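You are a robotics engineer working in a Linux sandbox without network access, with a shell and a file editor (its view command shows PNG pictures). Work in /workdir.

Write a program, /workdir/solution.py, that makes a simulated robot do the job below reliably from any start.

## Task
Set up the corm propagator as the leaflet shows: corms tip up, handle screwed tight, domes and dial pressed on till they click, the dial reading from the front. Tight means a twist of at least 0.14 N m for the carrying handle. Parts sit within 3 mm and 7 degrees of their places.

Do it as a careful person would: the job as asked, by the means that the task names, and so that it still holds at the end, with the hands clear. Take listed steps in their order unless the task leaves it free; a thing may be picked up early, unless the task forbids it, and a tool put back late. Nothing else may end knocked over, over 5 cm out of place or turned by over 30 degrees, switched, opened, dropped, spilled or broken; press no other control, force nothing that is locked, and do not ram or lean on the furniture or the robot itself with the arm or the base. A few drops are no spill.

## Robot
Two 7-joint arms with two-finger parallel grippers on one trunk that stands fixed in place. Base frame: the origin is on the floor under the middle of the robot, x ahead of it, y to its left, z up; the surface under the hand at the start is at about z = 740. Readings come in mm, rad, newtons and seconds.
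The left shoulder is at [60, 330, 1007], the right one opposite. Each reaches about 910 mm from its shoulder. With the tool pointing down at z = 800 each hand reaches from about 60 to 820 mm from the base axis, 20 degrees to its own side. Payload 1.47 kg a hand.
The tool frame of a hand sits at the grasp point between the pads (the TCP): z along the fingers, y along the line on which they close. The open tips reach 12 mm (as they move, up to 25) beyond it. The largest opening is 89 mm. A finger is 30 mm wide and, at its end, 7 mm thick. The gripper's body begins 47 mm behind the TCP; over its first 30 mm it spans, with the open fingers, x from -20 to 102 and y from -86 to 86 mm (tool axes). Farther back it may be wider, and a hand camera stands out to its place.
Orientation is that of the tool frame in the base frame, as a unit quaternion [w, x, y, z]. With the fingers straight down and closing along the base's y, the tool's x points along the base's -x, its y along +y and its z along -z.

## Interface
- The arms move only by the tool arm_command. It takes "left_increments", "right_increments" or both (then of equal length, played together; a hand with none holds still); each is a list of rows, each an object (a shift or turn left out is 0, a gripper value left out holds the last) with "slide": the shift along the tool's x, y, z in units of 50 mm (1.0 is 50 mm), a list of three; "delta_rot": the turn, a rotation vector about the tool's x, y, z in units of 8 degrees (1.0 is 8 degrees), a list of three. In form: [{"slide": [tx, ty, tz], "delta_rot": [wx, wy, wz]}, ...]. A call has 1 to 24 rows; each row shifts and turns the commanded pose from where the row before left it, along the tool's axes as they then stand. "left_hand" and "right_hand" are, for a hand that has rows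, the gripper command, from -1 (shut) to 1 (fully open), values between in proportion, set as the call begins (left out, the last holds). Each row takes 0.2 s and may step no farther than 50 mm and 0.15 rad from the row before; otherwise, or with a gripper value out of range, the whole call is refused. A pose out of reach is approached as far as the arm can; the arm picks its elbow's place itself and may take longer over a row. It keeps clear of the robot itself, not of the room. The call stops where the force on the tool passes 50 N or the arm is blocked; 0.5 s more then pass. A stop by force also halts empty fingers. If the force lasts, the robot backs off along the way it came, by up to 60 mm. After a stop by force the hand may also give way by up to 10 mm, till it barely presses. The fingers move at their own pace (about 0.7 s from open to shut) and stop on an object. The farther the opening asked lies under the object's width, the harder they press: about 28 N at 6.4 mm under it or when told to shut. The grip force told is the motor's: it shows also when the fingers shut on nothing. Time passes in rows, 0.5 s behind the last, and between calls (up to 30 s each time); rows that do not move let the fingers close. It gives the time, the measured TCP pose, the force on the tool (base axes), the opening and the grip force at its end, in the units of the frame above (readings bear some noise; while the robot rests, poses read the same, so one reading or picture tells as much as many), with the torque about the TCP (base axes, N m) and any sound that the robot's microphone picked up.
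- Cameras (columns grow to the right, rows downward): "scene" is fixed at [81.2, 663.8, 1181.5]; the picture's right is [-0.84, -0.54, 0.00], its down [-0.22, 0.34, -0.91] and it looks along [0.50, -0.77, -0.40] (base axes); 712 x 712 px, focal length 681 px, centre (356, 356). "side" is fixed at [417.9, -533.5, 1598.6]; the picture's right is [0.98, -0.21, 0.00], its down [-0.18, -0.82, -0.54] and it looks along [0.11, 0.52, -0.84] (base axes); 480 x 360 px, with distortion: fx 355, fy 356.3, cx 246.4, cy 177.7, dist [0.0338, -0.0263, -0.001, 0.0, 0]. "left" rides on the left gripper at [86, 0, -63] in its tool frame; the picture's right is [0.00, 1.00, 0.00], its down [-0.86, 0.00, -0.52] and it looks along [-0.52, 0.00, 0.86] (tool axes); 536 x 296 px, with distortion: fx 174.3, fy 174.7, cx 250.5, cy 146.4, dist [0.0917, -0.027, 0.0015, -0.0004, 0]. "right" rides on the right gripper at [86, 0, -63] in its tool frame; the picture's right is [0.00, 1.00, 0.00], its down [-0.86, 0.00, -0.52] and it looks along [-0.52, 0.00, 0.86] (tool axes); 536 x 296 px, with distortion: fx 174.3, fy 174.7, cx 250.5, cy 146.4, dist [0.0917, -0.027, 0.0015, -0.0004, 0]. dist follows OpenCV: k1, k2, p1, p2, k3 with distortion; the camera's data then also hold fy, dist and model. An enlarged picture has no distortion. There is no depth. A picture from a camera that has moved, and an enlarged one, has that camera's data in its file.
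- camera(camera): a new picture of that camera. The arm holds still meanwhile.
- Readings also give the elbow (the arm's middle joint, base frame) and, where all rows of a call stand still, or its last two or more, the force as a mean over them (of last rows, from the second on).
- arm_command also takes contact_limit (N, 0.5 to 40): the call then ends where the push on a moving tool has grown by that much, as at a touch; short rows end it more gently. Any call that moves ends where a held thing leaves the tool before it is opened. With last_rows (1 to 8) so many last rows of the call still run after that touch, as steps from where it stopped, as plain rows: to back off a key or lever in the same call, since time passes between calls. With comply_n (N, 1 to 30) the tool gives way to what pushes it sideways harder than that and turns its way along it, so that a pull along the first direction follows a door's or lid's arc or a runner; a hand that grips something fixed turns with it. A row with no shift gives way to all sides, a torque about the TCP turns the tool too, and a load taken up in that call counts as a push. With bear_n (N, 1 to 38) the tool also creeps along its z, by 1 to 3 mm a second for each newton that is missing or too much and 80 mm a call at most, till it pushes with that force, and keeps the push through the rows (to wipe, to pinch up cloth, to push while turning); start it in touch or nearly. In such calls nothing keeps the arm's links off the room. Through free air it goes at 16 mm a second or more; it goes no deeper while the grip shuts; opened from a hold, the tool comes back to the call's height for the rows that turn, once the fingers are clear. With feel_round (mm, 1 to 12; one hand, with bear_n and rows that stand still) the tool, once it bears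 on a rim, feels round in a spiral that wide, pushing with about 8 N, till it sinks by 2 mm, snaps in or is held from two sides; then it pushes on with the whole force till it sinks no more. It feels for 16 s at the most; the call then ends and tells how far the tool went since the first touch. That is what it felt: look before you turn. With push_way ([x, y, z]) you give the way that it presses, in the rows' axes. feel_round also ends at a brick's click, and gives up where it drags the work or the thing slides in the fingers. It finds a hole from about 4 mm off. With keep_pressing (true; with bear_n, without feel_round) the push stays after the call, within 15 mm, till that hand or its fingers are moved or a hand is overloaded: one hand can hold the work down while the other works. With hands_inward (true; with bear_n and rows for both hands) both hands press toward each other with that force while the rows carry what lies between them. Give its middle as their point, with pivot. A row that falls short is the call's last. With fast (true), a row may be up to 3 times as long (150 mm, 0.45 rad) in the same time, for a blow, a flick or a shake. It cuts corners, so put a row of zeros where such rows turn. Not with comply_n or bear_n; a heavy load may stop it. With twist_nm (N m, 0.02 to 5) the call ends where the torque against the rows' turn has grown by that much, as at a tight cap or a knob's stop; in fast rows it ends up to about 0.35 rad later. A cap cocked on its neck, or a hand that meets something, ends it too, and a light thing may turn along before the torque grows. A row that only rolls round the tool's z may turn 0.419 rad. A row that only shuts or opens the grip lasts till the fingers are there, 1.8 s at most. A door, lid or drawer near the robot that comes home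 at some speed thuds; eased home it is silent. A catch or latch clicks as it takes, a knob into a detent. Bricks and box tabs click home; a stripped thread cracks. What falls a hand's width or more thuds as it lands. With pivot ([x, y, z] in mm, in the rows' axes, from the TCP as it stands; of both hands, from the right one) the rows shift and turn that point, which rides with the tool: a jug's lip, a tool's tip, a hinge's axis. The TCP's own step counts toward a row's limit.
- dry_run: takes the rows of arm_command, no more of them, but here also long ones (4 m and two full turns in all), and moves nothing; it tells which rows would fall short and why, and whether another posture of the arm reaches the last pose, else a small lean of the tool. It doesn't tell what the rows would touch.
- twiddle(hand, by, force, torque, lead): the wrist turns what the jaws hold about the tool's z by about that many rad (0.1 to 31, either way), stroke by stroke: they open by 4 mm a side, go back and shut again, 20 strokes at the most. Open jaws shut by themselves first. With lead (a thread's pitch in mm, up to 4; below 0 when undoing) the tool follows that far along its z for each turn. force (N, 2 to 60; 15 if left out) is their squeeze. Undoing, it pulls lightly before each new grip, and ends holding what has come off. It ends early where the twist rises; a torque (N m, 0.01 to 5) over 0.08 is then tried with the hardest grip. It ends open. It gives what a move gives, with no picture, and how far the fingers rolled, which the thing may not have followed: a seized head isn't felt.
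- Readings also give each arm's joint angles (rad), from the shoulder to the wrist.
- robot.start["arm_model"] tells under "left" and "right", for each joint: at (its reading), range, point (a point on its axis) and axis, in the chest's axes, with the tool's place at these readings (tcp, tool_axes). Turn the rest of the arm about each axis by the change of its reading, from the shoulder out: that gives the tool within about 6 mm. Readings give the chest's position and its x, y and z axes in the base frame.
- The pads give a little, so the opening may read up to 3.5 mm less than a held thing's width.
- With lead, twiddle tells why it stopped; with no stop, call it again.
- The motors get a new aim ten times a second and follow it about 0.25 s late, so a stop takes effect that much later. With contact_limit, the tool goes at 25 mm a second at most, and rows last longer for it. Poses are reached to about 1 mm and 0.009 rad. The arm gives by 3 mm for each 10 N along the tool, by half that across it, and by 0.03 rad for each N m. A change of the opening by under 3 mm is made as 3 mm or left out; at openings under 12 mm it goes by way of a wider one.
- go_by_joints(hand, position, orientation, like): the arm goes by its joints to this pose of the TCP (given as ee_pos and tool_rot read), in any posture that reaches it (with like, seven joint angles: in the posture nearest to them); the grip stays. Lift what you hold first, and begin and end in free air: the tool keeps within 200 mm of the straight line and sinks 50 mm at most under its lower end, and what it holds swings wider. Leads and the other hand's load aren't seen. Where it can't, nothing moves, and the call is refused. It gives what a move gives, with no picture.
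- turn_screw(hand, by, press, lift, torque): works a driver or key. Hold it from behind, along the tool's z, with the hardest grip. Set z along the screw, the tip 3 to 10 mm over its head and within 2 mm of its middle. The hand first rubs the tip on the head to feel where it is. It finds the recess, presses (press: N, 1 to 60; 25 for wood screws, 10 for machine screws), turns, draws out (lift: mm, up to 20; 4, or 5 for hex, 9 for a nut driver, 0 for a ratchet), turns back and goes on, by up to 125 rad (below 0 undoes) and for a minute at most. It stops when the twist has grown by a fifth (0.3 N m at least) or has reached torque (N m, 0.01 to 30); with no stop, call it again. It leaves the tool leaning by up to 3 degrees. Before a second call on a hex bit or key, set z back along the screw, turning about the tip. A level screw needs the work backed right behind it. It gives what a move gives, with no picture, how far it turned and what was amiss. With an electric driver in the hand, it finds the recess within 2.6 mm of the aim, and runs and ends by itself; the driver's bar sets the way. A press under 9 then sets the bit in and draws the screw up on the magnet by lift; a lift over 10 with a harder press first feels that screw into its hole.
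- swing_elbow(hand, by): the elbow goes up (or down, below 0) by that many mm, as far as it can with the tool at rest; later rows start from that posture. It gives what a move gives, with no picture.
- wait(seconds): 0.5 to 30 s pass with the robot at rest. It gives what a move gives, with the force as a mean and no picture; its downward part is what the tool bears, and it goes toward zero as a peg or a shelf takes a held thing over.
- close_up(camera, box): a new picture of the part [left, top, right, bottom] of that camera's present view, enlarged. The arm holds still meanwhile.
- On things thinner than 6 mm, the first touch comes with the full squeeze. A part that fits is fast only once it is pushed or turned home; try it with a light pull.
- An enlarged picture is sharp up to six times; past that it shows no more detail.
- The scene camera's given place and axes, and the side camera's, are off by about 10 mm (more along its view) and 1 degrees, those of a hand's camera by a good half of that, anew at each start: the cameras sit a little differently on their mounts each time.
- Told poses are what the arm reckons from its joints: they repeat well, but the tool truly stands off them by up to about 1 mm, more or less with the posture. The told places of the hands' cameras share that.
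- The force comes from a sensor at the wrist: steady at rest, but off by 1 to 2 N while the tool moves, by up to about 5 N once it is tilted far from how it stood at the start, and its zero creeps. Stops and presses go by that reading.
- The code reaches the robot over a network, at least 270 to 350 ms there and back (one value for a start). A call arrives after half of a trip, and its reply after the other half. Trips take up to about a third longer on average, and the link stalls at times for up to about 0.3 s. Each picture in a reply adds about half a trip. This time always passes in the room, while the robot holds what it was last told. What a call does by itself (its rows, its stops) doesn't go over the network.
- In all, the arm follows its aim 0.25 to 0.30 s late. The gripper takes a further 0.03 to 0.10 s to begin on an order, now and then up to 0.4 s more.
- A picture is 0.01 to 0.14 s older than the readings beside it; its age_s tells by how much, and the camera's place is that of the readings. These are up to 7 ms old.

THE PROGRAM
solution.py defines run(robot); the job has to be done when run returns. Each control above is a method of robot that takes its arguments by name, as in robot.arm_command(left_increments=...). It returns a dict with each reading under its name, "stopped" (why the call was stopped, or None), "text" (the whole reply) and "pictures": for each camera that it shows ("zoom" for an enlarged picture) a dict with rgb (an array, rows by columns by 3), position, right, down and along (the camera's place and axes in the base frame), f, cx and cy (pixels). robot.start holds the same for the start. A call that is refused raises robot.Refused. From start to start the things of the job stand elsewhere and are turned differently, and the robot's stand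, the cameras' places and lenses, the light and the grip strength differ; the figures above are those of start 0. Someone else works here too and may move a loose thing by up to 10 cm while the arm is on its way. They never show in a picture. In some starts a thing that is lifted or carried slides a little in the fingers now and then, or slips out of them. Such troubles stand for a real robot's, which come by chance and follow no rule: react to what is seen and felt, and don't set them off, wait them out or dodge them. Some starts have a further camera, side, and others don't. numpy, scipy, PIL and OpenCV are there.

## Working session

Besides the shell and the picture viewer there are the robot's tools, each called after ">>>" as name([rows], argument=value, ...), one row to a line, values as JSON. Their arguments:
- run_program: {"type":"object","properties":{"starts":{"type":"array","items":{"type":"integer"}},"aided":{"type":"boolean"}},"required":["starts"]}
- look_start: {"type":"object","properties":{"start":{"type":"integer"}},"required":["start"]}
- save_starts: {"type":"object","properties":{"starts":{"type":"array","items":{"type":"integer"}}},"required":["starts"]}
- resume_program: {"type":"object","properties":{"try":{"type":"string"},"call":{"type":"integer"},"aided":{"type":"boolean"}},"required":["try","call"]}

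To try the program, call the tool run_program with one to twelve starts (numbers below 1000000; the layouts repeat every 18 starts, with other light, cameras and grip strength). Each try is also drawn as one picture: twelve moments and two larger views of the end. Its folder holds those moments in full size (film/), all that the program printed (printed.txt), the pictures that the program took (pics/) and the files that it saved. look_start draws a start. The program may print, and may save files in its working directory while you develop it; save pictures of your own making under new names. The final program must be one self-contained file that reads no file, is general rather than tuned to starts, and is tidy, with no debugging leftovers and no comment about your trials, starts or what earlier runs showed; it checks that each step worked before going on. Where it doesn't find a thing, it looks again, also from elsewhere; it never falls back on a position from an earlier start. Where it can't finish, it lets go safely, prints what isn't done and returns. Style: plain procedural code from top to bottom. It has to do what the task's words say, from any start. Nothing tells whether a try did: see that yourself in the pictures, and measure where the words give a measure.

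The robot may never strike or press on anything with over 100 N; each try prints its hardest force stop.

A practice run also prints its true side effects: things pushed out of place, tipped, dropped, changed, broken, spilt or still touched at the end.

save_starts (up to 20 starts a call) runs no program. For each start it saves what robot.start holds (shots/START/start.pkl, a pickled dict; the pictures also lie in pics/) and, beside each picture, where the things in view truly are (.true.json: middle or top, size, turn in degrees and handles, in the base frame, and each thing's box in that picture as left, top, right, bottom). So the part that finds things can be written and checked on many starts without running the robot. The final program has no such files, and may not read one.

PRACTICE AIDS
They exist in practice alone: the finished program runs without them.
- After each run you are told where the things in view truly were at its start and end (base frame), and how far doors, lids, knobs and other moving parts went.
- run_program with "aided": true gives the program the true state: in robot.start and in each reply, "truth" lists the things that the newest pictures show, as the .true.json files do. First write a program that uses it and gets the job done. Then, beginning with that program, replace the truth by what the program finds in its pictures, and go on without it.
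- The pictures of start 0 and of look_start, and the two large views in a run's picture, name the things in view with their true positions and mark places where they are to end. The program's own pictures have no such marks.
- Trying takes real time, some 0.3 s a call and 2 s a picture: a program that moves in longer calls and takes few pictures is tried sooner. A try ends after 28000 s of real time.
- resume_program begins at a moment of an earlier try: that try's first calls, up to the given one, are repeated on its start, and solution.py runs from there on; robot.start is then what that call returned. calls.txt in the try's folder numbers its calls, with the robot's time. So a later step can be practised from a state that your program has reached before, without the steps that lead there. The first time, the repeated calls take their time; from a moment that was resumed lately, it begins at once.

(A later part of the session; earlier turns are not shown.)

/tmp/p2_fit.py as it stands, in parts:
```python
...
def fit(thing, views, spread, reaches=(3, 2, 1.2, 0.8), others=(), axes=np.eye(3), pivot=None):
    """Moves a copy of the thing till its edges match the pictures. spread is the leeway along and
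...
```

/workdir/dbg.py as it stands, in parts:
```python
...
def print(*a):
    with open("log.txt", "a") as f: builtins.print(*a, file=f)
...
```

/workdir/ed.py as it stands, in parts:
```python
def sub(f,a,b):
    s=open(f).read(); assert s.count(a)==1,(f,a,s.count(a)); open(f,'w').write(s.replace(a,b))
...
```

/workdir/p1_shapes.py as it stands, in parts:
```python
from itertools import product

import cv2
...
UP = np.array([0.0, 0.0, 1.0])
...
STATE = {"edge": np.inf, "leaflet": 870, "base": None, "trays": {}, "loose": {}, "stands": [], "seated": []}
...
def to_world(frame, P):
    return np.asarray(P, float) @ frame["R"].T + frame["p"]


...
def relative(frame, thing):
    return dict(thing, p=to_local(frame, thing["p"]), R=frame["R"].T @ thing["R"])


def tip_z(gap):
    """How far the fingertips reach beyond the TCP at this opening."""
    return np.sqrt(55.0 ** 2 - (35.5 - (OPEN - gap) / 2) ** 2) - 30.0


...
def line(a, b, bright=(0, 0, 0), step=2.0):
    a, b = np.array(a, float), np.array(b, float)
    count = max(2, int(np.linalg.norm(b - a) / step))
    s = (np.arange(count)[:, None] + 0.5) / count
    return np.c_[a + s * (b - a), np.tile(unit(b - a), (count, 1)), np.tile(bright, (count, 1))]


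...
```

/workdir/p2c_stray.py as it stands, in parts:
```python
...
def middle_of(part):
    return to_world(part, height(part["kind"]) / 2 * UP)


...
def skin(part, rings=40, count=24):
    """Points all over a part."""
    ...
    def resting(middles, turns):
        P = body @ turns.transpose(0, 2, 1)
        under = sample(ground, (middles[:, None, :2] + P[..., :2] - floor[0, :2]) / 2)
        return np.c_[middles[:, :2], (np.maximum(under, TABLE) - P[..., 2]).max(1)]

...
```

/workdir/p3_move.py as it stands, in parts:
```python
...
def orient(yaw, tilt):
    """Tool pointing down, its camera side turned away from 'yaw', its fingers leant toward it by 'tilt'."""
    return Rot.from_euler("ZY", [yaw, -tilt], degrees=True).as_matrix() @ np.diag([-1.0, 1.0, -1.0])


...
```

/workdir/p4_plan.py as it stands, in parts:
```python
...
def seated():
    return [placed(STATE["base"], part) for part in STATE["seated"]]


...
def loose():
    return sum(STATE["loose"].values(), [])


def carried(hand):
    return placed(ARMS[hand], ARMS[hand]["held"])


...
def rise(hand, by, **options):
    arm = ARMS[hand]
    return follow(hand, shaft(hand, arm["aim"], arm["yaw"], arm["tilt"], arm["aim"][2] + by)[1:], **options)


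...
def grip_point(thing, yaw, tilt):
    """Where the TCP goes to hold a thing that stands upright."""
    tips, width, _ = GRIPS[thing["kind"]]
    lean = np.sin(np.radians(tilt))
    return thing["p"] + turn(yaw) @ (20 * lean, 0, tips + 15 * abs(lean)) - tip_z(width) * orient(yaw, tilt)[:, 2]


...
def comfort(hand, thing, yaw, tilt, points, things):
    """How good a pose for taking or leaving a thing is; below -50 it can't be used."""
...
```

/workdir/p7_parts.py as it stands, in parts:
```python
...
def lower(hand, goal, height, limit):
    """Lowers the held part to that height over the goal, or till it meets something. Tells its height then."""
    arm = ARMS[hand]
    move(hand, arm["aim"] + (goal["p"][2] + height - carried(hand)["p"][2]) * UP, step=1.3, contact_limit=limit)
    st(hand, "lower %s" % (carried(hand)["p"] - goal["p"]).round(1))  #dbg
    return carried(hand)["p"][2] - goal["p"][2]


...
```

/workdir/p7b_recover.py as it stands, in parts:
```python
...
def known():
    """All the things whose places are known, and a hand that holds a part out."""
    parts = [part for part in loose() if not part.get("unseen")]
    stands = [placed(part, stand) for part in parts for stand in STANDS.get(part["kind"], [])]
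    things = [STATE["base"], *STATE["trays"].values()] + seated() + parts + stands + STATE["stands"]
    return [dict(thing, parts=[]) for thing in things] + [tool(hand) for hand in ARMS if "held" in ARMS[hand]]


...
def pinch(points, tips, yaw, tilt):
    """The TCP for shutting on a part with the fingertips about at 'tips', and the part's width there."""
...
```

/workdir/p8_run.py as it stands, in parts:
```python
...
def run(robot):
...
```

```bash
cd /workdir && sed -n 1320,1809p solution.py
```

```text
def put_down(hand):
    if holding(hand):
        lay_on_tray(hand)
    let_go(hand)


def see_held(hand, view, trust):
    """Notes where the held part is, if the picture shows that it has slid or turned between the pads.
    The less trust there is in the grip, the more readily the picture is believed."""
    arm, part = ARMS[hand], carried(hand)
    pads = to_world(arm, (tip_z(arm["gap"]) - 8) * UP)

    def merit(one):
        return one["match"] - 0.008 * trust * np.linalg.norm(one["p"] - part["p"])

    def best(guesses, spread):
        return max((fit(guess, [view], spread, (3, 2, 1.2, 0.8), seated(), arm["R"], pads) for guess in guesses), key=merit)

    found = best([dict(part, p=part["p"] + slide * arm["R"][:, 2]) for slide in (0, -3, 3, -6, 6, 9)], (0.5, 0.5, 3, 1, 1, 0))
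    if found["match"] < 0.8:
        E, edges, guesses = visible_edges(view, part, []), evidence(view, view["f"] / 130)[0], []
        shifts = 1.5 * (np.indices((17, 1, 13)).reshape(3, -1).T - (8, 0, 4)) @ arm["R"].T + pads
        for lean in range(-21, 22, 3):
            R = Rot.from_rotvec(lean * arm["R"][:, 1], degrees=True).as_matrix()
            score = edge_score(view, edges, shifts[:, None] + (E[:, :3] - pads) @ R.T, E[:, 3:6] @ R.T)
            guesses.append(dict(part, p=shifts[score.argmax()] + R @ (part["p"] - pads), R=R @ part["R"]))
        turned = best(guesses, (2, 0.5, 2, 2, 3, 0))
        found = turned if merit(turned) > merit(found) + 0.04 * trust else found
    slid = found["match"] > 0.6 + 0.1 * trust and found["count"] > 20 and np.linalg.norm(found["p"] - part["p"]) > 1.8
    if slid:
        arm["held"] = relative(arm, found)


def see_seat(hand, view, seat):
    """Where the seat is now, by a close look from over it."""
    goal = placed(STATE["base"], seat)
    cups = [cup for cup in seated() if cup["kind"] == "cup" and np.linalg.norm((cup["p"] - goal["p"])[:2]) < 10]
    holder = cups[0] if cups else dict(STATE["base"], parts=[])
    others = [other for other in seated() if not cups or np.linalg.norm((other["p"] - holder["p"])) > 1]
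    near = fit(holder, [view], (1, 1, 0.2, 0, 0, 0), (2, 1.2, 0.8), others + [carried(hand)] + [STATE["base"]] * len(cups))
    goal["p"] += (near["p"] - holder["p"]) * (near["match"] > 0.5)
    goal["p"][2] = TABLE + seat["p"][2]
    return goal


def screw_in(hand, goal):
    """Starts the handle on its thread, with a new grip if it sits askew."""
    arm = ARMS[hand]
    if abs(arm["held"]["p"][0]) > 1.5 or abs(upright_tilt(hand)) > 2:
        standing = dict(goal, p=np.r_[goal["p"][:2], carried(hand)["p"][2]])
        move(hand, arm["p"], gap=GRIPS["handle"][2])
        move(hand, grip_point(standing, 0, 0), tilt=0, step=4)
        move(hand, gap=0)
        arm["held"].update(relative(arm, standing))
    move(hand, yaw=arm["yaw"] - 300, bear_n=4, twist_nm=0.1)


def tighten(hand):
    for _ in range(4):
        reply = note(STATE["robot"].twiddle(hand=hand, by=12, force=15, torque=0.22, lead=1.5))
        take_aim_from_reading(hand)
        if reply["stopped"]:
            return "rose to the torque" in reply["stopped"]
    return False


def push_home(hand, goal):
    """Lowers the held part into its seat and tells whether it went home."""
    kind = goal["kind"]
    mouth, inside = MOUTHS[kind]
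    if not settle(hand, goal["p"] + (mouth + 5) * UP, ARMS[hand]["held"]["p"], contact_limit=4):
        return False
    height = lower(hand, goal, -7, 3)
    if height > 1.5 and kind != "handle":
        height = lower(hand, goal, -7, 7)
    if height > inside or not holding(hand):
        return False
    if kind == "handle":
        screw_in(hand, goal)
    if kind in CLICKING and "snap" not in STATE["reply"]["text"]:
        lower(hand, goal, -14, 26)
        return "snap" in STATE["reply"]["text"]
    return True


def hover_over(hand, seat, height, yaw, tilt):
    """Carries the held part to that height over its seat, and after the base if that has moved."""
    for _ in range(3):
        spot = to_world(STATE["base"], seat["p"])
        if not carry(hand, spot + height * UP, yaw, tilt):
            return False
        if see_base(hand, spot):
            return True
        find_base(hand)
    return False


def insert(hand, seat, yaw):
    """Carries the held part to its seat and fits it there; where it meets the rim, it lifts and tries anew."""
    arm, kind = ARMS[hand], seat["kind"]
    gripped, planned_tilt = arm["held"], upright_tilt(hand)
    height, tilt = 45 if kind == "dome" else MOUTHS[kind][0] + 15, planned_tilt
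    for count, (along, across) in enumerate(TRIES_BY_SIGHT + TRIES_BY_GRIP):
        if not hover_over(hand, seat, height, yaw, tilt):
            return False
        view = look(hand, np.r_[extent(carried(hand), 12), ball(to_world(STATE["base"], seat["p"]), 55)])
        arm["held"] = gripped
        if count < len(TRIES_BY_SIGHT) and kind != "corm":  # too little of a corm shows between the fingers
            see_held(hand, view, 0.3 if count else 1)
        goal = see_seat(hand, view, seat)
        goal["p"] += turn(arm["yaw"]) @ (along, across, 0)
        yaw, tilt = arm["yaw"] + turn_between(carried(hand), goal), upright_tilt(hand)
        if comfort(hand, goal, yaw, tilt, hand_points(gripped["opening"]), columns(goal["p"])) < -50:
            tilt = planned_tilt
        if not carry(hand, goal["p"] + height * UP, yaw, tilt):
            return False
        home = push_home(hand, goal)
        move(hand, arm["p"])
        if home:
            return True
        rise(hand, goal["p"][2] + height - carried(hand)["p"][2], step=5)
    return False


def stands_straight(part, goal):
    return lean_of(part["R"]) < 6 and abs(turn_between(part, goal)) < 6


def is_sunk(part, seat):
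    """Whether a part that was seen from several sides stands straight and right down in its seat."""
    goal = placed(STATE["base"], seat)
    beside, over = np.linalg.norm((part["p"] - goal["p"])[:2]), part["p"][2] - TABLE - seat["p"][2]
    return stands_straight(part, goal) and beside < 5 and abs(over) < 2.5


def in_seat(hand, seat):
    """Looks whether a part sits as it should."""
    goal = placed(STATE["base"], seat)
    view = look(hand, extent(goal, 25))
    others = [placed(STATE["base"], other) for other in STATE["seated"] if other is not seat] + [STATE["base"]]
    part = fit(goal, [view], (2, 2, 1, 2, 2, 2 * (seat["kind"] == "label")), (3, 2, 1.2, 0.8), others)
    part = read_dial(view, part) if seat["kind"] == "dial" else part
    return part["match"] > 0.5 and stands_straight(part, goal) and np.linalg.norm(middle_of(part) - middle_of(goal)) < 2.8


# ---------------------------------------------------------------- going after a part that has slipped away
# Turn of the hand, how far it stands back and up, and its tilt, for three looks at one spot.
ANGLES = [(20, 0, 200, -20), (20, 90, 180, 5), (110, 70, 180, 5)]


def known():
    """All the things whose places are known, and a hand that holds a part out."""
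    parts = [part for part in loose() if not part.get("unseen")]
    stands = [placed(part, stand) for part in parts for stand in STANDS.get(part["kind"], [])]
    things = [STATE["base"], *STATE["trays"].values()] + seated() + parts + stands + STATE["stands"]
    return [dict(thing, parts=[]) for thing in things] + [tool(hand) for hand in ARMS if "held" in ARMS[hand]]


def hand_for(spot):
    return "left" if spot[1] > 0 else "right"


def look_round(hand, spot, size):
    """Pictures of a spot from three sides."""
    use(hand)
    views = []
    for angle in ANGLES:
        look_from(hand, np.r_[spot[:2], max(spot[2], TABLE + 20)], *angle)
        views.append(look(hand, ball(spot, size)))
    return views


def see_stray(hand, guess):
    """A part's pose by close looks from three sides, or None if they don't show it there."""
    views = look_round(hand, middle_of(guess), max(height(guess["kind"]), 50) + 45)
    turns = np.array([guess["R"]] * 4 + [guess["R"] @ np.diag([1, -1, -1])]).repeat(4000, 0)
    poses = shaken(np.tile(middle_of(guess), (len(turns), 1)), turns, 5, 12)
    part = spot_stray(views, guess["name"], *poses, known(), (2, 1.2, 0.7))[0]
    spread = (3, 3, 3, 4, 4, 4 * (guess["kind"] == "label"))
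    direct = fit(dict(part, p=guess["p"], R=guess["R"]), views, spread, (5, 3, 2, 1.2, 0.8), known(), guess["R"], middle_of(guess))
    if direct["match"] > part["match"] + 0.03 and direct["R"][:, 2] @ part["R"][:, 2] > 0:
        part = direct
    part["p"] = part["p"] + np.clip(-room(skin(part), [*STATE["trays"].values(), STATE["base"]]).min(), 0, 2) * UP
    for view in views if part["kind"] == "dial" else []:
        part = read_dial(view, part)
    return part if part["match"] > 0.58 and credit(part) > 0.09 else None


def apart_from(part, others):
    return [other for other in others if np.linalg.norm(middle_of(other) - middle_of(part)) > 20]


def find_stray(name, spot):
    """Looks for a part round a spot, then over the rest of the table, and at last wherever there was a faint sign of it."""
    places, faint = [STATE["base"]["p"] + (70, 0, 0)] + [tray["p"] for tray in STATE["trays"].values()], []
    for place in [spot] + sorted(places, key=lambda place: np.linalg.norm(place - spot)):
        place = np.r_[place[:2], TABLE + 20]
        views = look_round(hand_for(place), place, 300)
        guesses = spot_stray(views, name, *landings(name.split()[-1], place, 180, known()), known(), (3.5, 2.5, 1.5, 1))
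        for _ in range(2):
            if guesses and guesses[0]["score"] > 0.09:
                part = see_stray(hand_for(guesses[0]["p"]), guesses[0])
                if part:
                    return part
                guesses = apart_from(guesses[0], guesses)
        faint += guesses
    for _ in range(4):
        guess = max(faint, key=credit, default=None)
        part = guess and see_stray(hand_for(guess["p"]), guess)
        if part:
            return part
        faint = apart_from(guess, faint)
    raise RuntimeError("a %s has gone astray and wasn't found" % name)


def pinch(points, tips, yaw, tilt):
    """The TCP for shutting on a part with the fingertips about at 'tips', and the part's width there."""
    R = orient(yaw, tilt)
    x, y, z = ((points - tips) @ R).T
    y, well_inside = (y[(np.abs(x) < 13) & (z < depth)] for depth in (0.5, -2.5))
    if len(well_inside) < 12 or np.ptp(y) > min(np.ptp(well_inside) + 1, OPEN - 12) or z.min() < -55:
        return None
    return {"p": tips + R @ (0, (y.min() + y.max()) / 2, -tip_z(np.ptp(y))), "width": np.ptp(y), "gap": np.ptp(y) + 9}


def ways_to_hold(part):
    """Grips on a part that lies anyhow: by its top to seat it, by its side to hand it over, or any to move it.
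    A grip's slant is the hand's tilt at which the part would stand upright."""
    kind, axis, points = part["kind"], part["R"][:, 2], skin(part)
    levels, least, most = SIDE_GRIPS[kind]
    guide = part["R"][:, 1] if kind == "label" and axis[2] > 0.65 else axis
    for yaw in np.degrees(np.arctan2(guide[1], guide[0])) + np.arange(0, 360, 10):
        along = np.abs(turn(yaw)[:, 1] @ part["R"])
        x, _, z = turn(-yaw) @ axis
        lean = np.degrees(np.arctan2(x, z))
        frame = turn(yaw) @ Rot.from_euler("y", lean, degrees=True).as_matrix()
        spin = yaw_of(frame.T @ part["R"])

        def squared(level, spin):
            """The part as the pads will turn it."""
            return dict(part, p=to_world(part, level * UP) - level * frame[:, 2], R=frame @ turn(spin))

        tips, width, opening = GRIPS[kind]
        if along[1] > 0.8 and along[0] < 0.1 if kind == "label" else along[2] < 0.2:
            held = squared(tips + 4, 0 if kind == "label" else spin)
            for slant in [0] if kind == "handle" else range(-30, 31, 5):
                p = held["p"] + frame @ grip_point({"kind": kind, "p": np.zeros(3)}, 0, slant)
                yield {"way": "top", "part": held, "p": p, "yaw": yaw, "tilt": slant - lean, "slant": slant, "spin": spin,
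                       "width": width, "gap": min(opening, width + 13), "spare": 1, "skew": along[2]}
        slants = np.sign(lean) * np.arange(75, 106, 5) if along[2] < 0.2 and 35 < abs(lean) < 145 else []
        for level, slant in product(levels, slants):
            held = squared(level, spin)
            grip = pinch(skin(held), to_world(held, level * UP) + most * orient(yaw, slant - lean)[:, 2], yaw, slant - lean)
            if grip:
                yield dict(grip, way="side", part=held, yaw=yaw, tilt=slant - lean, slant=slant, spare=most - least + 1,
                           skew=along[2] + 0.06 * levels.index(level))
        if (along.max() if kind == "label" else max(along[2], 1 - along[2] ** 2)) < 0.96:
            continue
        for depth in {most, min(most, middle_of(part)[2] + 14 - points[:, 2].max())} if axis[2] ** 2 > 0.4 else [most]:
            for shift, tilt in product(range(-20, 21, 10), (0, -20, 20)):
                grip = pinch(points, middle_of(part) + orient(yaw, tilt) @ (shift, 0, depth), yaw, tilt)
                if grip:
                    skew = 0.5 * np.sqrt(1 - along.max() ** 2) * (kind == "label") + along[2] * (1.1 - along[2])
                    skew += abs(shift) / 200 + (20 - tilt) / 80 * (axis[2] < -0.7)
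                    yield dict(grip, way="any", part=part, yaw=yaw, tilt=tilt, spare=most - least + 1, skew=skew)


def room_for(grip, things):
    """How much room the open hand has on its way down to a grip."""
    tips = [(x, side * (grip["gap"] / 2 + y), tip_z(grip["gap"])) for x in range(-15, 16, 3) for y in (0, 3.5, 7) for side in (-1, 1)]
    P = np.r_[hand_points(grip["gap"]), tips] @ orient(grip["yaw"], grip["tilt"]).T + grip["p"]
    P = np.vstack([P + (grip["spare"] - 1 + up) * UP for up in (0, 10, 22, 36, 55)])
    leaflet = max(STATE["leaflet"], middle_of(grip["part"])[0] + 20) + 0.4 * (P[:, 2] - TABLE)
    return min(room(P, things).min(), (leaflet + 5 - P[:, 0]).min())


def plan_stray(part, goal, hands):
    """The best grip on a stray part, or None if there is no room for any."""
    kind, options, ends = part["kind"], [], {}
    things = [thing for thing in known() if distance(thing, middle_of(part)) < 130]
    points, at_goal = hand_points(GRIPS[kind][2]), columns(goal["p"])
    for grip in ways_to_hold(part):
        for hand in hands if abs(grip["tilt"]) <= 40 else []:
            merit = {"top": 18, "side": 9, "any": 0}[grip["way"]] + RANDOM.uniform() - 12 * grip["skew"]
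            merit -= 0.06 * abs(grip["tilt"]) + 0.3 * strain(hand, grip["p"], grip["yaw"], grip["tilt"]) ** 1.2
            if grip["way"] == "top":
                turns = {"dial": [-grip["spin"]], "label": [0, 180]}.get(kind, range(0, 360, 10))
                yaws = [heading(hand, goal["p"]) - 22] if kind == "handle" else yaw_of(goal["R"]) + np.array(turns)
                key = (hand, grip["slant"], yaws[0])
                ends[key] = ends.get(key) or max((comfort(hand, goal, yaw, grip["slant"], points, at_goal), yaw) for yaw in yaws)
                merit += 0.7 * min(ends[key][0] - 10, 0) - 0.08 * abs(grip["slant"])
                grip = dict(grip, goal_yaw=ends[key][1])
            elif grip["way"] == "side":
                merit -= 0.1 * abs(abs(grip["slant"]) - 90) + (SIDE[hand] * goal["p"][1] > 0)
            options.append(dict(grip, hand=hand, merit=merit))
    best = {"merit": -30}
    for grip in sorted(options, key=lambda grip: -grip["merit"]):
        if grip["merit"] + 4 > best["merit"]:
            space = room_for(grip, things)
            best = max(best, dict(grip, room=space, merit=grip["merit"] + min(space, 4) + 12 * min(space, 0)), key=lambda one: one["merit"])
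    return best if "hand" in best else None


def seize(grip):
    hand = grip["hand"]
    use(hand)
    return (travel(hand, grip["p"] + 45 * UP, grip["yaw"], grip["tilt"], grip["gap"])
            and grasp(hand, grip["part"], grip["p"], grip["width"], grip["spare"]))


def hand_over(giver, goal):
    """Turns the held part upright over the base's side, and has the other hand take it from above. Tells that grip."""
    arm, taker, side = ARMS[giver], OTHER[giver], SIDE[giver]
    tilt = np.clip(upright_tilt(giver), -90, 90)
    x, y, _ = STATE["base"]["p"]
    spot = np.r_[min(x - 15, 565), (0, 915) if goal["kind"] == "handle" else (np.clip(y + 100 * side, -150, 150), 945)]
    if not travel(giver, spot, -90 * side * np.sign(tilt), 0) or move(giver, tilt=tilt)["stopped"] or lost(giver):
        return None
    for _ in range(3):
        part = see_stray(taker, carried(giver)) if holding(giver) else None
        grip = part and plan_stray(part, goal, [taker])
        if grip and grip["way"] == "top" and seize(grip):
            move(giver, gap=arm.pop("held")["opening"] + 6)
            move(giver, arm["aim"] + (0, 60 * side, 0), step=10)
            move(giver, arm["aim"] + (0, 170 * side, 0))
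            move(giver, tilt=0)
            park(giver)
            return grip
    park(taker)
    move(giver, tilt=0)
    return None


def recover(part, seat):
    """Gets a stray part upright into a hand. Tells the hand and its yaw for the seat, or None."""
    seat["astray"], goal = part["p"], placed(STATE["base"], seat)
    grip = plan_stray(part, goal, ARMS)
    if not grip or not seize(grip):
        return None
    hand = grip["hand"]
    rise(hand, 30, step=8)
    if grip["way"] != "top":
        grip = grip["way"] == "side" and holding(hand) and hand_over(hand, goal)
    if not grip:
        put_down(hand)
        seat["astray"] = ARMS[hand]["p"]
    return grip and (grip["hand"], grip["goal_yaw"])


# ---------------------------------------------------------------- the job
def seats():
    """The leaflet's parts and their seats in order: the back row first, and first the side far from the tray."""
    from_left, from_right = (3, 2, 1, 0), (2, 3, 0, 1)
    steps = ([("handle", PLATE * UP), ("dial", DIAL_RING)] + [("cup", RINGS[i]) for i in from_left]
             + [("dark corm" if RINGS[i][0] < 0 else "pale corm", RINGS[i] + 25 * UP) for i in from_left]
             + [("dome", RINGS[i] + 30 * UP) for i in from_right]
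             + [("black label" if SLOTS[i][0] < 0 else "white label", SLOTS[i]) for i in from_right])
    return [{"name": name, "kind": name.split()[-1], "p": p, "R": np.eye(3), "tries": 0} for name, p in steps]


def tray_of(name):
    return next(tray for tray in KIT if name in KIT[tray])


def standing(name, viewpoint):
    """The parts of that name that a new look shows standing on their tray."""
    survey(tray_of(name), viewpoint)
    return [part for part in loose() if part["name"] == name and not part.get("unseen")]


def all_on_tray(name):
    return len(standing(name, VIEWPOINTS[0])) == left_to_seat(tray_of(name))[name]


def fetch(seat):
    """Takes a part for the seat from its tray. Tells the hand that has it and its yaw for the seat, or None."""
    name, tray = seat["name"], tray_of(seat["name"])
    for viewpoint in VIEWPOINTS[:1] + VIEWPOINTS:
        choice = plan(standing(name, viewpoint), placed(STATE["base"], seat))
        if choice and pick(*choice[:4]):
            return choice[0], choice[4]
    seat["astray"] = STATE["trays"][tray]["p"]
    STATE["loose"][tray] = [part for part in STATE["loose"][tray] if part["name"] != name]
    return None


def check_corms():
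    """Looks at the corms that stand open in their cups, and takes the first one that has been knocked off the list."""
    for seat in [seat for seat in STATE["seated"] if seat["kind"] == "corm" and not is_seated("dome", seat["p"])]:
        goal = placed(STATE["base"], seat)
        hand = hand_for(goal["p"])
        use(hand)
        look_from(hand, goal["p"], 20, 0, 130, 0)
        if not (see_base(hand, goal["p"]) and in_seat(hand, seat)):
            STATE["seated"] = [other for other in STATE["seated"] if other is not seat]
            part = see_stray(hand, goal)
            if not part or not is_sunk(part, seat):
                seat["astray"] = goal["p"]
                return
            STATE["seated"].append(seat)


def fit_part(seat):
    """Makes one try at filling a seat, and tells whether it worked. A part that gets away is noted as astray."""
    if "astray" in seat:
        part = find_stray(seat["name"], seat["astray"])
        if seat["kind"] in ("cup", "corm", "label") and is_sunk(part, seat):
            return True
        taken = recover(part, seat)
    else:
        taken = fetch(seat)
    if not taken:
        return False
    hand, yaw = taken
    if not insert(hand, seat, yaw):
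        seat["tries"] += 2 * holding(hand)
        put_down(hand)
        seat["astray"] = ARMS[hand]["p"]
        if all_on_tray(seat["name"]):
            del seat["astray"]
        return False
    if seat["kind"] == "handle" and not tighten(hand):
        raise RuntimeError("the handle isn't tight")
    let_go(hand)
    seat["astray"] = ARMS[hand]["p"]
    if seat["kind"] == "handle" or in_seat(hand, seat):
        return True
    if seat["kind"] in CLICKING:
        print("A %s clicked home, but the picture doesn't show it straight." % seat["name"])
    return seat["kind"] in CLICKING


def look_things_over():
    for hand in ARMS:
        park(hand)
    for name, hand in NEAR_HAND.items():
        use(hand)
        calibrate(hand)
        find_tray(name)
    for name in ("purple tray", "brown tray"):
        survey(name, VIEWPOINTS[0])
    set_base(10)


def build(todo):
    """Fills the seats in order. After a mishap, the corms are checked before the work goes on."""
    while True:
        seat = next((seat for seat in todo if not is_seated(seat["kind"], seat["p"])), None)
        if not seat:
            return
        seat["tries"] += 1
        if seat["tries"] > 12:
            raise RuntimeError("a %s couldn't be fitted" % seat["name"])
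        set_base(30)
        if fit_part(seat):
            del seat["astray"]
            STATE["seated"].append(seat)
            if seat["kind"] == "handle":
                find_base("right")
                set_base(10)
        if seat["tries"] > 1 or "astray" in seat:
            check_corms()


def clear_hands():
    """Sets down whatever is still held and takes both hands away from the work."""
    for hand in ARMS:
        if "held" in ARMS[hand]:
            use(hand)
            put_down(hand)
    for hand in ARMS:
        park(hand)


def run(robot):
    begin(robot)
    todo = seats()
    try:
        look_things_over()
        build(todo)
        find_base("right")
        print("The propagator is set up.")
    except (RuntimeError, robot.Refused) as trouble:
        print("Stopped:", trouble)
        print("Not done:", ", ".join(seat["name"] for seat in todo if not is_seated(seat["kind"], seat["p"])))
    try:
        clear_hands()
    except robot.Refused as trouble:
        print("The hands couldn't be parked:", trouble)
```

```bash
cd /workdir && awk 'length>122 {print FILENAME":"FNR": "length": "$0}' p[0-9]*.py | grep -v '#dbg$'; cat ed.py; cat dbg.py; python3 - <<'E'
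import ast,collections
src=open('solution.py').read()
t=ast.parse(src)
defs=set()
for n in t.body:
    if isinstance(n,ast.FunctionDef): defs.add(n.name)
    elif isinstance(n,ast.Assign):
        for x in n.targets:
            if isinstance(x,ast.Name): defs.add(x.id)
uses=collections.Counter(n.id for n in ast.walk(t) if isinstance(n,ast.Name) and isinstance(n.ctx,ast.Load))
print("unused top:",[d for d in defs if not uses[d]])
import builtins
for f in [n for n in t.body if isinstance(n,ast.FunctionDef)]:
    st={n.id for n in ast.walk(f) if isinstance(n,ast.Name) and isinstance(n.ctx,ast.Store)}
    st|={a.arg for n in ast.walk(f) if isinstance(n,(ast.FunctionDef,ast.Lambda)) for a in n.args.args+([n.args.kwarg] if n.args.kwarg else [])}
    st|={n.name for n in ast.walk(f) if isinstance(n,ast.FunctionDef) and n is not f}
    st|={n.name for n in ast.walk(f) if isinstance(n,ast.ExceptHandler)}
    ld={n.id for n in ast.walk(f) if isinstance(n,ast.Name) and isinstance(n.ctx,ast.Load)}
    un=st-ld-{'_'}
    und=ld-st-defs-set(dir(builtins))-{'np','cv2','ndimage','Rot','product'}
    sh=st&defs
    if un or und or sh: print(f.name,'unused',un,'undefined',und,'shadow',sh)
E
```

```text
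p1_shapes.py:260: 128: STANDS = {kind: [{"kind": stand, "p": np.zeros(3), "R": np.eye(3)}] for kind, stand in (("corm", "collar"), ("label", "block"))}
p3_move.py:94: 123:     pose = np.r_[arm["aim"] if p is None else p, arm["yaw"] if yaw is None else yaw, arm["tilt"] if tilt is None else tilt]
p4_plan.py:28: 131:     for thing in list(STATE["trays"].values()) + STATE["stands"] + loose() + ([STATE["base"]] + seated() if STATE["base"] else []):
p4_plan.py:98: 126:     if not held and (abs(yaw - arm["yaw"]) > 60 or np.linalg.norm((p - arm["aim"])[:2]) > 200 or abs(arm["joints"][2]) > 0.8):
p7_parts.py:144: 124:         return max((fit(guess, [view], spread, (3, 2, 1.2, 0.8), seated(), arm["R"], pads) for guess in guesses), key=merit)
p7_parts.py:146: 126:     found = best([dict(part, p=part["p"] + slide * arm["R"][:, 2]) for slide in (0, -3, 3, -6, 6, 9)], (0.5, 0.5, 3, 1, 1, 0))
p7_parts.py:169: 123:     near = fit(holder, [view], (1, 1, 0.2, 0, 0, 0), (2, 1.2, 0.8), others + [carried(hand)] + [STATE["base"]] * len(cups))
p7b_recover.py:37: 131:     direct = fit(dict(part, p=guess["p"], R=guess["R"]), views, spread, (5, 3, 2, 1.2, 0.8), known(), guess["R"], middle_of(guess))
p7b_recover.py:53: 124:     """Looks for a part round a spot, then over the rest of the table, and at last wherever there was a faint sign of it."""
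p7b_recover.py:114: 124:             grip = pinch(skin(held), to_world(held, level * UP) + most * orient(yaw, slant - lean)[:, 2], yaw, slant - lean)
p7b_recover.py:131: 134:     tips = [(x, side * (grip["gap"] / 2 + y), tip_z(grip["gap"])) for x in range(-15, 16, 3) for y in (0, 3.5, 7) for side in (-1, 1)]
p7b_recover.py:151: 129:                 ends[key] = ends.get(key) or max((comfort(hand, goal, yaw, grip["slant"], points, at_goal), yaw) for yaw in yaws)
p7b_recover.py:161: 140:             best = max(best, dict(grip, room=space, merit=grip["merit"] + min(space, 4) + 12 * min(space, 0)), key=lambda one: one["merit"])
def sub(f,a,b):
    s=open(f).read(); assert s.count(a)==1,(f,a,s.count(a)); open(f,'w').write(s.replace(a,b))
def cut(f,a,b,new):
    s=open(f).read(); i=s.index(a); j=s.index(b,i) if b else len(s); open(f,'w').write(s[:i]+new+s[j:])


import pickle, time
DBG = {"n": 0}
import builtins
def print(*a):
    with open("log.txt", "a") as f: builtins.print(*a, file=f)
def trace(r):
    press = [l for l in r["text"].split("\n") if "hardest press" in l or "heard" in l]
    with open("trace.txt", "a") as f:
        builtins.print(r["time_s"], *[(h, r[h + "_ee_pos"], r[h + "_elbow"], r[h + "_joint angles"]) for h in ("left", "right")], press, file=f)
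def overlay(view, things, k=1.5, others=None):
    im = cv2.resize(np.ascontiguousarray(view["rgb"][..., ::-1]), None, fx=k, fy=k, interpolation=cv2.INTER_CUBIC)
    for t in things:
        E = visible_edges(view, t, others if others is not None else [])
        for u in (project(view, E[:, :3]) if len(E) else []):
            cv2.circle(im, (int(((u[0] + .5) * k - .5) * 16), int(((u[1] + .5) * k - .5) * 16)), 16, (0, 0, 255), -1, cv2.LINE_AA, 4)
    return np.ascontiguousarray(im[::-1, ::-1])
def show(tag, view, things, others=None):
    DBG["n"] += 1
    im = overlay(view, things, others=others)
    cv2.putText(im, f"{DBG['n']} {tag} " + " ".join(f"{t.get('match', 0):.2f}" for t in things[:4]), (4, 18), 0, 0.6, (255, 255, 0), 2)
    cv2.imwrite(f"d{DBG['n']:03d}_{tag}.jpg", im, [1, 88])
    v = dict(view, rgb=cv2.imencode(".png", view["rgb"])[1])
    pickle.dump((v, things, others), open(f"d{DBG['n']:03d}_{tag}.pkl", "wb"))
def unshow(path):
    v, things, others = pickle.load(open(path, "rb"))
    v["rgb"] = cv2.imdecode(v["rgb"], 1)
    return v, things, others
def fmt(t):
    return f"{t['kind']} {np.round(t['p'], 2).tolist()} yaw {yaw_of(t['R']):.2f} lean {lean_of(t['R']):.2f} match {t.get('match', 0):.2f}/{t.get('count', 0)}"
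def st(h, tag=""):
    a = ARMS[h]; r = STATE["reply"]
    extra = [l for l in r["text"].split("\n") if not any(k in l for k in ("_ee_pos", "_tool_rot", "_ft_force", "_torque", "_finger_gap", "_gripper_force", "_joint a", "_elbow", "chest", "time_s", "mean force", "allow a turn"))]
    print("  ", tag, r["time_s"], a["p"].round(1).tolist(), "e", (a["p"] - a["aim"]).round(1).tolist(), "yaw %.1f" % a["yaw"], "F", a["force"].round(1).tolist(), "T", r[h + "_torque"], "gap", a["gap"], r[h + "_gripper_force"], "j3,7", a["joints"][2], a["joints"][6], (r["stopped"] or "")[:90], [e[:150] for e in extra if not e.startswith(("stops so far", "stopped in row"))])
def checkpoint(tag, **more):
    pickle.dump((ARMS, {k: v for k, v in STATE.items() if k not in ("robot", "reply")}, more), open(f"cp_{tag}.pkl", "wb")); print("CHECKPOINT", tag, STATE["reply"]["time_s"])
    if tag == str(globals().get("STOP")): raise RuntimeError("dev stop")
def restore(robot, path):
    import glob
    arms, state, more = pickle.load(open(glob.glob("/workdir/runs/" + path)[0], "rb"))
    for h in ARMS: ARMS[h].update(arms[h])
    STATE.update(state); STATE["robot"] = robot
    for s in STATE["seated"]: s.setdefault("tries", 1)
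    STATE["leaflet"] = max(tray["p"][0] for tray in STATE["trays"].values()) + TRAY[0] + 25
    note(robot.wait(seconds=0.5))
    if "ASTRAY" in globals():
        for h in ARMS: ARMS[h].pop("yaw"); take_aim_from_reading(h)
    return more
def true(thing):
    T = DBG.get("truth")
    if not T: return ""
    if isinstance(T, dict): T = T["things"]
    T = [t for t in T if t["name"].split()[-1] == thing["kind"]]
    if not T: return ""
    mid = thing["p"] + thing["R"][:, 2] * {"cup": 18, "corm": 17, "dome": 26, "label": 25, "dial": 8.6, "handle": 57.4}.get(thing["kind"], 0)
    t = min(T, key=lambda t: np.linalg.norm(np.array(t["centre"]) - mid))
    return "TRUE-EST %s yaw %s tilt %s" % ((np.array(t["centre"]) - mid).round(1).tolist(), t.get("yaw"), t.get("tilt"))
def things_true():
    T = DBG.get("truth") or []
    return T["things"] if isinstance(T, dict) else T
def dev_drop(hand, seat, yaw):
    i = len(STATE["seated"])
    if i not in globals().get("DROPS", []): return
    DROPS.remove(i); rng = np.random.default_rng([SEED, i, int(STATE["leaflet"])])
    arm, kind = ARMS[hand], seat["kind"]
    hover = (45 if kind == "dome" else MOUTHS[kind][0] + 15) * UP
    held = arm["held"]; tilt = upright_tilt(hand)
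    p = to_world(STATE["base"], seat["p"]) + hover - orient(yaw, tilt) @ held["p"]
    yaw = wrist_yaw(hand, p, yaw)
    across = route(hand, np.r_[p, yaw, tilt], hand_points(arm["gap"], held))
    follow(hand, shaft(hand, arm["aim"], arm["yaw"], arm["tilt"], across[0, 2])[1:], step=25)
    k = len(across) - (rng.integers(3, 6) if rng.random() < 0.5 else rng.integers(3, max(4, len(across) - 2)))
    follow(hand, across[1:k], step=25)
    follow(hand, across[k:k + 3], gap=min(OPEN, arm["gap"] + 30), step=25)
    move(hand, gap=0); print("FORCED DROP")
unused top: ['run']
in_picture unused set() undefined set() shadow {'height'}
visible_edges unused set() undefined set() shadow {'rise'}
evidence unused set() undefined set() shadow {'disc'}
sample unused set() undefined set() shadow {'height'}
landings unused set() undefined set() shadow {'lower'}
unexplained unused set() undefined set() shadow {'known'}
swing unused {None} undefined set() shadow set()
look_from unused set() undefined set() shadow {'height'}
calibrate unused set() undefined set() shadow {'height'}
lower unused set() undefined set() shadow {'height'}
screw_in unused set() undefined set() shadow {'standing'}
push_home unused set() undefined set() shadow {'height'}
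hover_over unused set() undefined set() shadow {'height'}
insert unused set() undefined set() shadow {'height'}
```

```bash
cd /workdir && grep -n 'height(' p[0-9]*.py dbg.py dev.py | wc -l && sed -i 's/\bheight(/height_of(/g' p[0-9]*.py dbg.py && python3 - <<'E'
from ed import *
sub('p1_shapes.py','from itertools import product\n','''"""Sets up the corm propagator: handle, dial, cups, corms, domes and labels, in the leaflet's order.

The hand cameras find each thing by fitting its outline to their pictures. Each part is lowered into its seat by feel
and checked there; one that slips away is looked for and picked up again. Start reading at run(), at the end.
"""
from itertools import product
''')
sub('p1_shapes.py','''STANDS = {kind: [{"kind": stand, "p": np.zeros(3), "R": np.eye(3)}] for kind, stand in (("corm", "collar"), ("label", "block"))}''',
'''STANDS = {"corm": [{"kind": "collar", "p": np.zeros(3), "R": np.eye(3)}],
          "label": [{"kind": "block", "p": np.zeros(3), "R": np.eye(3)}]}''')
sub('p3_move.py','''    pose = np.r_[arm["aim"] if p is None else p, arm["yaw"] if yaw is None else yaw, arm["tilt"] if tilt is None else tilt]
''','''    pose = np.r_[arm["aim"] if p is None else p,
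                 arm["yaw"] if yaw is None else yaw,
                 arm["tilt"] if tilt is None else tilt]
''')
sub('p4_plan.py','''    for thing in list(STATE["trays"].values()) + STATE["stands"] + loose() + ([STATE["base"]] + seated() if STATE["base"] else []):
''','''    built = [STATE["base"]] + seated() if STATE["base"] else []
    for thing in list(STATE["trays"].values()) + STATE["stands"] + loose() + built:
''')
sub('p4_plan.py','''    if not held and (abs(yaw - arm["yaw"]) > 60 or np.linalg.norm((p - arm["aim"])[:2]) > 200 or abs(arm["joints"][2]) > 0.8):
''','''    far = abs(yaw - arm["yaw"]) > 60 or np.linalg.norm((p - arm["aim"])[:2]) > 200
    if not held and (far or abs(arm["joints"][2]) > 0.8):
''')
sub('p7_parts.py','''        return max((fit(guess, [view], spread, (3, 2, 1.2, 0.8), seated(), arm["R"], pads) for guess in guesses), key=merit)
''','''        fits = [fit(guess, [view], spread, (3, 2, 1.2, 0.8), seated(), arm["R"], pads) for guess in guesses]
        return max(fits, key=merit)
''')
sub('p7_parts.py','''    found = best([dict(part, p=part["p"] + slide * arm["R"][:, 2]) for slide in (0, -3, 3, -6, 6, 9)], (0.5, 0.5, 3, 1, 1, 0))
''','''    slides = [dict(part, p=part["p"] + slide * arm["R"][:, 2]) for slide in (0, -3, 3, -6, 6, 9)]
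    found = best(slides, (0.5, 0.5, 3, 1, 1, 0))
''')
sub('p7_parts.py','''    near = fit(holder, [view], (1, 1, 0.2, 0, 0, 0), (2, 1.2, 0.8), others + [carried(hand)] + [STATE["base"]] * len(cups))
''','''    others += [carried(hand)] + [STATE["base"]] * len(cups)
    near = fit(holder, [view], (1, 1, 0.2, 0, 0, 0), (2, 1.2, 0.8), others)
''')
sub('p7b_recover.py','''    direct = fit(dict(part, p=guess["p"], R=guess["R"]), views, spread, (5, 3, 2, 1.2, 0.8), known(), guess["R"], middle_of(guess))
''','''    direct = dict(part, p=guess["p"], R=guess["R"])
    direct = fit(direct, views, spread, (5, 3, 2, 1.2, 0.8), known(), guess["R"], middle_of(guess))
''')
sub('p7b_recover.py','''"""Looks for a part round a spot, then over the rest of the table, and at last wherever there was a faint sign of it."""''',
'''"""Looks for a part round a spot, then over the rest of the table, and last wherever a faint sign of it showed."""''')
sub('p7b_recover.py','''            grip = pinch(skin(held), to_world(held, level * UP) + most * orient(yaw, slant - lean)[:, 2], yaw, slant - lean)
''','''            past_axis = to_world(held, level * UP) + most * orient(yaw, slant - lean)[:, 2]
            grip = pinch(skin(held), past_axis, yaw, slant - lean)
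''')
sub('p7b_recover.py','''    tips = [(x, side * (grip["gap"] / 2 + y), tip_z(grip["gap"])) for x in range(-15, 16, 3) for y in (0, 3.5, 7) for side in (-1, 1)]
''','''    tips = [(x, side * (grip["gap"] / 2 + y), tip_z(grip["gap"]))
            for x, y, side in product(range(-15, 16, 3), (0, 3.5, 7), (-1, 1))]
''')
sub('p7b_recover.py','''                ends[key] = ends.get(key) or max((comfort(hand, goal, yaw, grip["slant"], points, at_goal), yaw) for yaw in yaws)
''','''                if key not in ends:
                    ends[key] = max((comfort(hand, goal, yaw, grip["slant"], points, at_goal), yaw) for yaw in yaws)
''')
sub('p7b_recover.py','''            best = max(best, dict(grip, room=space, merit=grip["merit"] + min(space, 4) + 12 * min(space, 0)), key=lambda one: one["merit"])
''','''            merit = grip["merit"] + min(space, 4) + 12 * min(space, 0)
            if merit > best["merit"]:
                best = dict(grip, merit=merit)
''')
E
grep -n "room'\]\|\"room\"" p[0-9]*.py; grep -n '\brise\b' p2_fit.py; grep -n '\bdisc\b' p2b_find.py; grep -n '\blower\b\|\bknown\b' p2c_stray.py; grep -n 'standing' p7_parts.py; grep -n '#dbg' p[0-9]*.py | cut -c1-220
```

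```text
10
62:        rise = (36 - to_local(thing, E[:, :3])[:, 2]) / np.maximum(ray[:, 2], 0.05)
63:        mouth = np.hypot(*(to_local(thing, E[:, :3]) + ray * rise[:, None])[:, :2].T)
15:    disc = cv2.getStructuringElement(cv2.MORPH_ELLIPSE, (2 * round(slack) + 1,) * 2)
19:        edges.append((cv2.dilate(clear, disc) + cv2.GaussianBlur(clear, (0, 0), slack / 2)) / 2)
78:            lower = resting(middles, tried)
79:            better = lower[:, 2] < middles[:, 2]
80:            middles[better], turns[better] = lower[better], tried[better]
91:    """The picture's evidence, with busy patterns and the edges that known things account for dimmed."""
94:    known = np.zeros(edges.shape, np.float32)
99:    for E in view.setdefault("known", [visible_edges(view, dict(thing, rough=True), []) for thing in things]):
103:            cv2.line(known[layer], np.rint(a).astype(int), np.rint(b).astype(int), 0.6, int(2 * slack + 2))
104:    return edges * (1 - np.maximum(known, np.maximum(np.roll(known, 1, 0), np.roll(known, -1, 0)))), colours
183:        standing = dict(goal, p=np.r_[goal["p"][:2], carried(hand)["p"][2]])
185:        move(hand, grip_point(standing, 0, 0), tilt=0, step=4)
188:        arm["held"].update(relative(arm, standing))
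p3_move.py:45:    trace(reply)  #dbg
p3_move.py:108:        print("SWING REFUSED", hand, p.round(), yaw, tilt, ARMS[hand]["p"], ARMS[hand]["joints"])  #dbg
p3_move.py:112:    st(hand, "swing %s" % (ARMS[hand]["p"] - p).round(1))  #dbg
p3_move.py:153:    DBG["truth"] = reply.get("truth")  #dbg
p3_move.py:158:    if RESUME: return restore(robot, RESUME)  #dbg
p4_plan.py:95:        print("OUT OF REACH", hand, p.round(), yaw, tilt)  #dbg
p4_plan.py:106:    if held: print("route", across[::3, :3].round().astype(int).tolist())  #dbg
p4_plan.py:113:            st(hand, "travel")  #dbg
p4_plan.py:178:    print("plan", kind, round(best[0], 1), best[1] and (best[1][0], best[1][1]["p"].round(), np.round(best[1][2:])))  #dbg
p5_look.py:28:    show("fingers", dict(picture, **arm["mount"]), [dict(origin, match=fingers["match"])]); print(hand, "mount", arm["mount"]["p"].round(2), "%.2f" % fingers["match"])  #dbg
p5_look.py:44:    show("spot", view, [base]); print("spot", [(round(float(b["score"]), 2), round(b["match"], 2)) for b in fits], fmt(base))  #dbg
p5_look.py:71:        show("cal", view, [base]); print("cal", fmt(base))  #dbg
p5_look.py:89:        show("tray", view, [tray]); print(name, fmt(tray), tray["score"], table_edge(view, tray))  #dbg
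p5_look.py:120:    show("survey", view, found)  #dbg
p5_look.py:121:    print("    missing", {k: v for k, v in wanted.items() if v}) if any(wanted.values()) else 0  #dbg
p5_look.py:122:    print("    weak", [(p["name"], p["p"].round().tolist(), round(float(p["score"]), 2)) for p in found if p["score"] < 1.2 * LEAST_SCORE[p["kind"]]]) if any(p["score"] < 1.2 * LEAST_SCORE[p["kind"]] for p
p5_look.py:136:        show("refind", view, [base]); print("refind", fmt(base))  #dbg
p6_base.py:27:        print("turning room", space(np.r_[spot, TABLE + 8]) - 153)  #dbg
p6_base.py:42:    print("base from", way[0].round(1), "to", way[-1].round(1), len(way))  #dbg
p6_base.py:57:    print("drag", count, hand, slot, flip, tilt)  #dbg
p6_base.py:69:            st(hand, "slot shut")  #dbg
p6_base.py:74:                st(hand, "dragged")  #dbg
p6_base.py:95:    show("base", view, [base], [carried(hand)] if ARMS[hand].get("held") else []); print("see", fmt(base), "moved", (base["p"] - STATE["base"]["p"]).round(1))  #dbg
p7_parts.py:38:        show("hover", view, [dict(seen, parts=stand)], others); print("hover", part["name"], "%.2f" % score, fmt(seen), "moved", (seen["p"] - part["p"]).round(1), true(seen))  #dbg
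p7_parts.py:49:        st(hand, "bumped %.1f" % (arm["p"][2] - p[2]))  #dbg
p7_parts.py:55:    st(hand, "shut")  #dbg
p7_parts.py:108:    st(hand, "lower %s" % (carried(hand)["p"] - goal["p"]).round(1))  #dbg
p7_parts.py:122:    print("put down", p.round(), yaw, tilt, max(merits))  #dbg
p7_parts.py:125:        st(hand, "put down")  #dbg
p7_parts.py:157:        print("   wide", fmt(turned), ((turned["p"] - part["p"]) @ arm["R"]).round(1), "narrow %.2f" % found["match"])  #dbg
p7_parts.py:160:    print("carried", fmt(found), "SLID" * int(slid), ((found["p"] - part["p"]) @ arm["R"]).round(1), true(part))  #dbg
p7_parts.py:173:    print("near", fmt(near), "off", (near["p"] - holder["p"]).round(1), true(near)); show("seat", view, [carried(hand), near])  #dbg
p7_parts.py:187:        st(hand, "regrip")  #dbg
p7_parts.py:190:    st(hand, "rolled %s" % (carried(hand)["p"] - goal["p"]).round(1))  #dbg
p7_parts.py:197:        st(hand, "twiddle")  #dbg
p7_parts.py:257:        print("RETRY", seat["name"], along, across)  #dbg
p7_parts.py:280:    show("done", view, [part], others); print("DONE", seat["name"], fmt(part), "off", (part["p"] - goal["p"]).round(1), "twist %.1f" % turn_between(part, goal), stands_straight(part, goal) and np.linalg.n
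p7b_recover.py:44:    for v in views: v["world"] = known(); v["guess"] = guess; show("close", v, [part], known())  #dbg
p7b_recover.py:45:    print("close", fmt(part), "score %.2f" % part["score"], true(part))  #dbg
p7b_recover.py:60:        for v in views: v["world"] = known(); v["guess"] = guesses[0]; show("wide", v, guesses[:1], known())  #dbg
p7b_recover.py:61:        print("wide", [(middle_of(g).round().tolist(), round(lean_of(g["R"])), round(float(g["score"]), 2), round(g["match"], 2)) for g in guesses[:3]])  #dbg
p7b_recover.py:168:    print("stray plan", {k: (np.round(v, 1).tolist() if not isinstance(v, str) else v) for k, v in best.items() if k != "part"})  #dbg
p7b_recover.py:187:    st(giver, "held out")  #dbg
p7b_recover.py:193:            st(taker, "taken over")  #dbg
p8_run.py:58:    print("=====", seat["name"], seat["p"], STATE["reply"]["time_s"])  #dbg
p8_run.py:69:    dev_drop(hand, seat, yaw)  #dbg
p8_run.py:71:        print("LOST" if lost(hand) else "PUT BACK", seat["name"], carried(hand)["p"].round())  #dbg
p8_run.py:90:    if RESUME: return  #dbg
p8_run.py:111:        if "astray" not in seat: checkpoint(str(len(STATE["seated"])))  #dbg
p8_run.py:136:    if "ASTRAY" in globals(): todo[len(STATE["seated"])]["astray"] = np.array(ASTRAY, float)  #dbg
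```

```bash
cd /workdir && python3 - <<'E'
from ed import *
sub('p2_fit.py','        rise = (36','        climb = (36')
sub('p2_fit.py','ray * rise[:, None]','ray * climb[:, None]')
sub('p2b_find.py','    disc = cv2.get','    kernel = cv2.get')
sub('p2b_find.py','cv2.dilate(clear, disc)','cv2.dilate(clear, kernel)')
sub('p2c_stray.py','''            lower = resting(middles, tried)
            better = lower[:, 2] < middles[:, 2]
            middles[better], turns[better] = lower[better], tried[better]''','''            rested = resting(middles, tried)
            better = rested[:, 2] < middles[:, 2]
            middles[better], turns[better] = rested[better], tried[better]''')
sub('p2c_stray.py','    known = np.zeros(edges.shape','    dimmed = np.zeros(edges.shape')
sub('p2c_stray.py','cv2.line(known[layer]','cv2.line(dimmed[layer]')
sub('p2c_stray.py','np.maximum(known, np.maximum(np.roll(known, 1, 0), np.roll(known, -1, 0)))','np.maximum(dimmed, np.maximum(np.roll(dimmed, 1, 0), np.roll(dimmed, -1, 0)))')
sub('p7_parts.py','        standing = dict(goal','        on_stud = dict(goal')
sub('p7_parts.py','grip_point(standing, 0, 0)','grip_point(on_stud, 0, 0)')
sub('p7_parts.py','relative(arm, standing)','relative(arm, on_stud)')
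sub('p8_run.py','print("The propagator is set up.")','print("All parts are fitted.")')
E
cat mkx.sh cp.py ck.sh; tail -n 30 x30.py x31.py; ls runs | tail -12; sh mkfinal.sh
```

```text
cat p1_shapes.py p2_fit.py p2b_find.py p2c_stray.py dbg.py p3_move.py p4_plan.py p5_look.py p6_base.py p7_parts.py p7b_recover.py p8_run.py $1 > solution.py; echo "RESUME = '$2'" >> solution.py; echo "$3" >> solution.py; python3 -m py_compile solution.py
import sys,re
run,tag=sys.argv[1:3]
t=[float(l.split()[-1]) for l in open(f'runs/{run}/log.txt') if l.startswith(f'CHECKPOINT {tag} ')][0]
print([l.split()[0] for l in open(f'runs/{run}/calls.txt') if l[0].isdigit() and float(l.split()[1])<=t+0.05][-1])
for d in runs/$1_start*; do s=$(basename $d); echo "== $s $(grep -c 'is set up' $d/log.txt) dial $(grep '^DONE dial' $d/log.txt | sed 's/.*twist//' | tr '\n' ' ')"; sh pl.sh $s ${2:-130} ${3:-14} | grep -v -E "^wide|SLID \[ *-?[0-2]\.[0-9]* +-?[0-2]\.[0-9]* +-?[0-2]\.[0-9]* *\]"; grep "clicked home" $d/log.txt; done
==> x30.py <==
def look_things_over():
    part = min(loose(), key=lambda p: np.linalg.norm(p["p"] - np.array(ASTRAY)))
    STATE["loose"] = {t: [o for o in ps if o is not part] for t, ps in STATE["loose"].items()}
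    STATE["stands"] += [placed(part, s) for s in STANDS.get(part["kind"], [])]
    print("all on tray:", all_on_tray(part["name"]))
    STATE["loose"] = {t: [o for o in ps if o["name"] != part["name"]] for t, ps in STATE["loose"].items()}

==> x31.py <==
def look_things_over():
    way = way_home()
    drag_base(np.linspace(way[0], way[0] + (70, 10, 14), 10))
047_start58
047_start59
048_start59
049_start52
050_start60
050_start61
050_start62
050_start63
050_start64
050_start65
050_start66
050_start67
1828 solution.py
```

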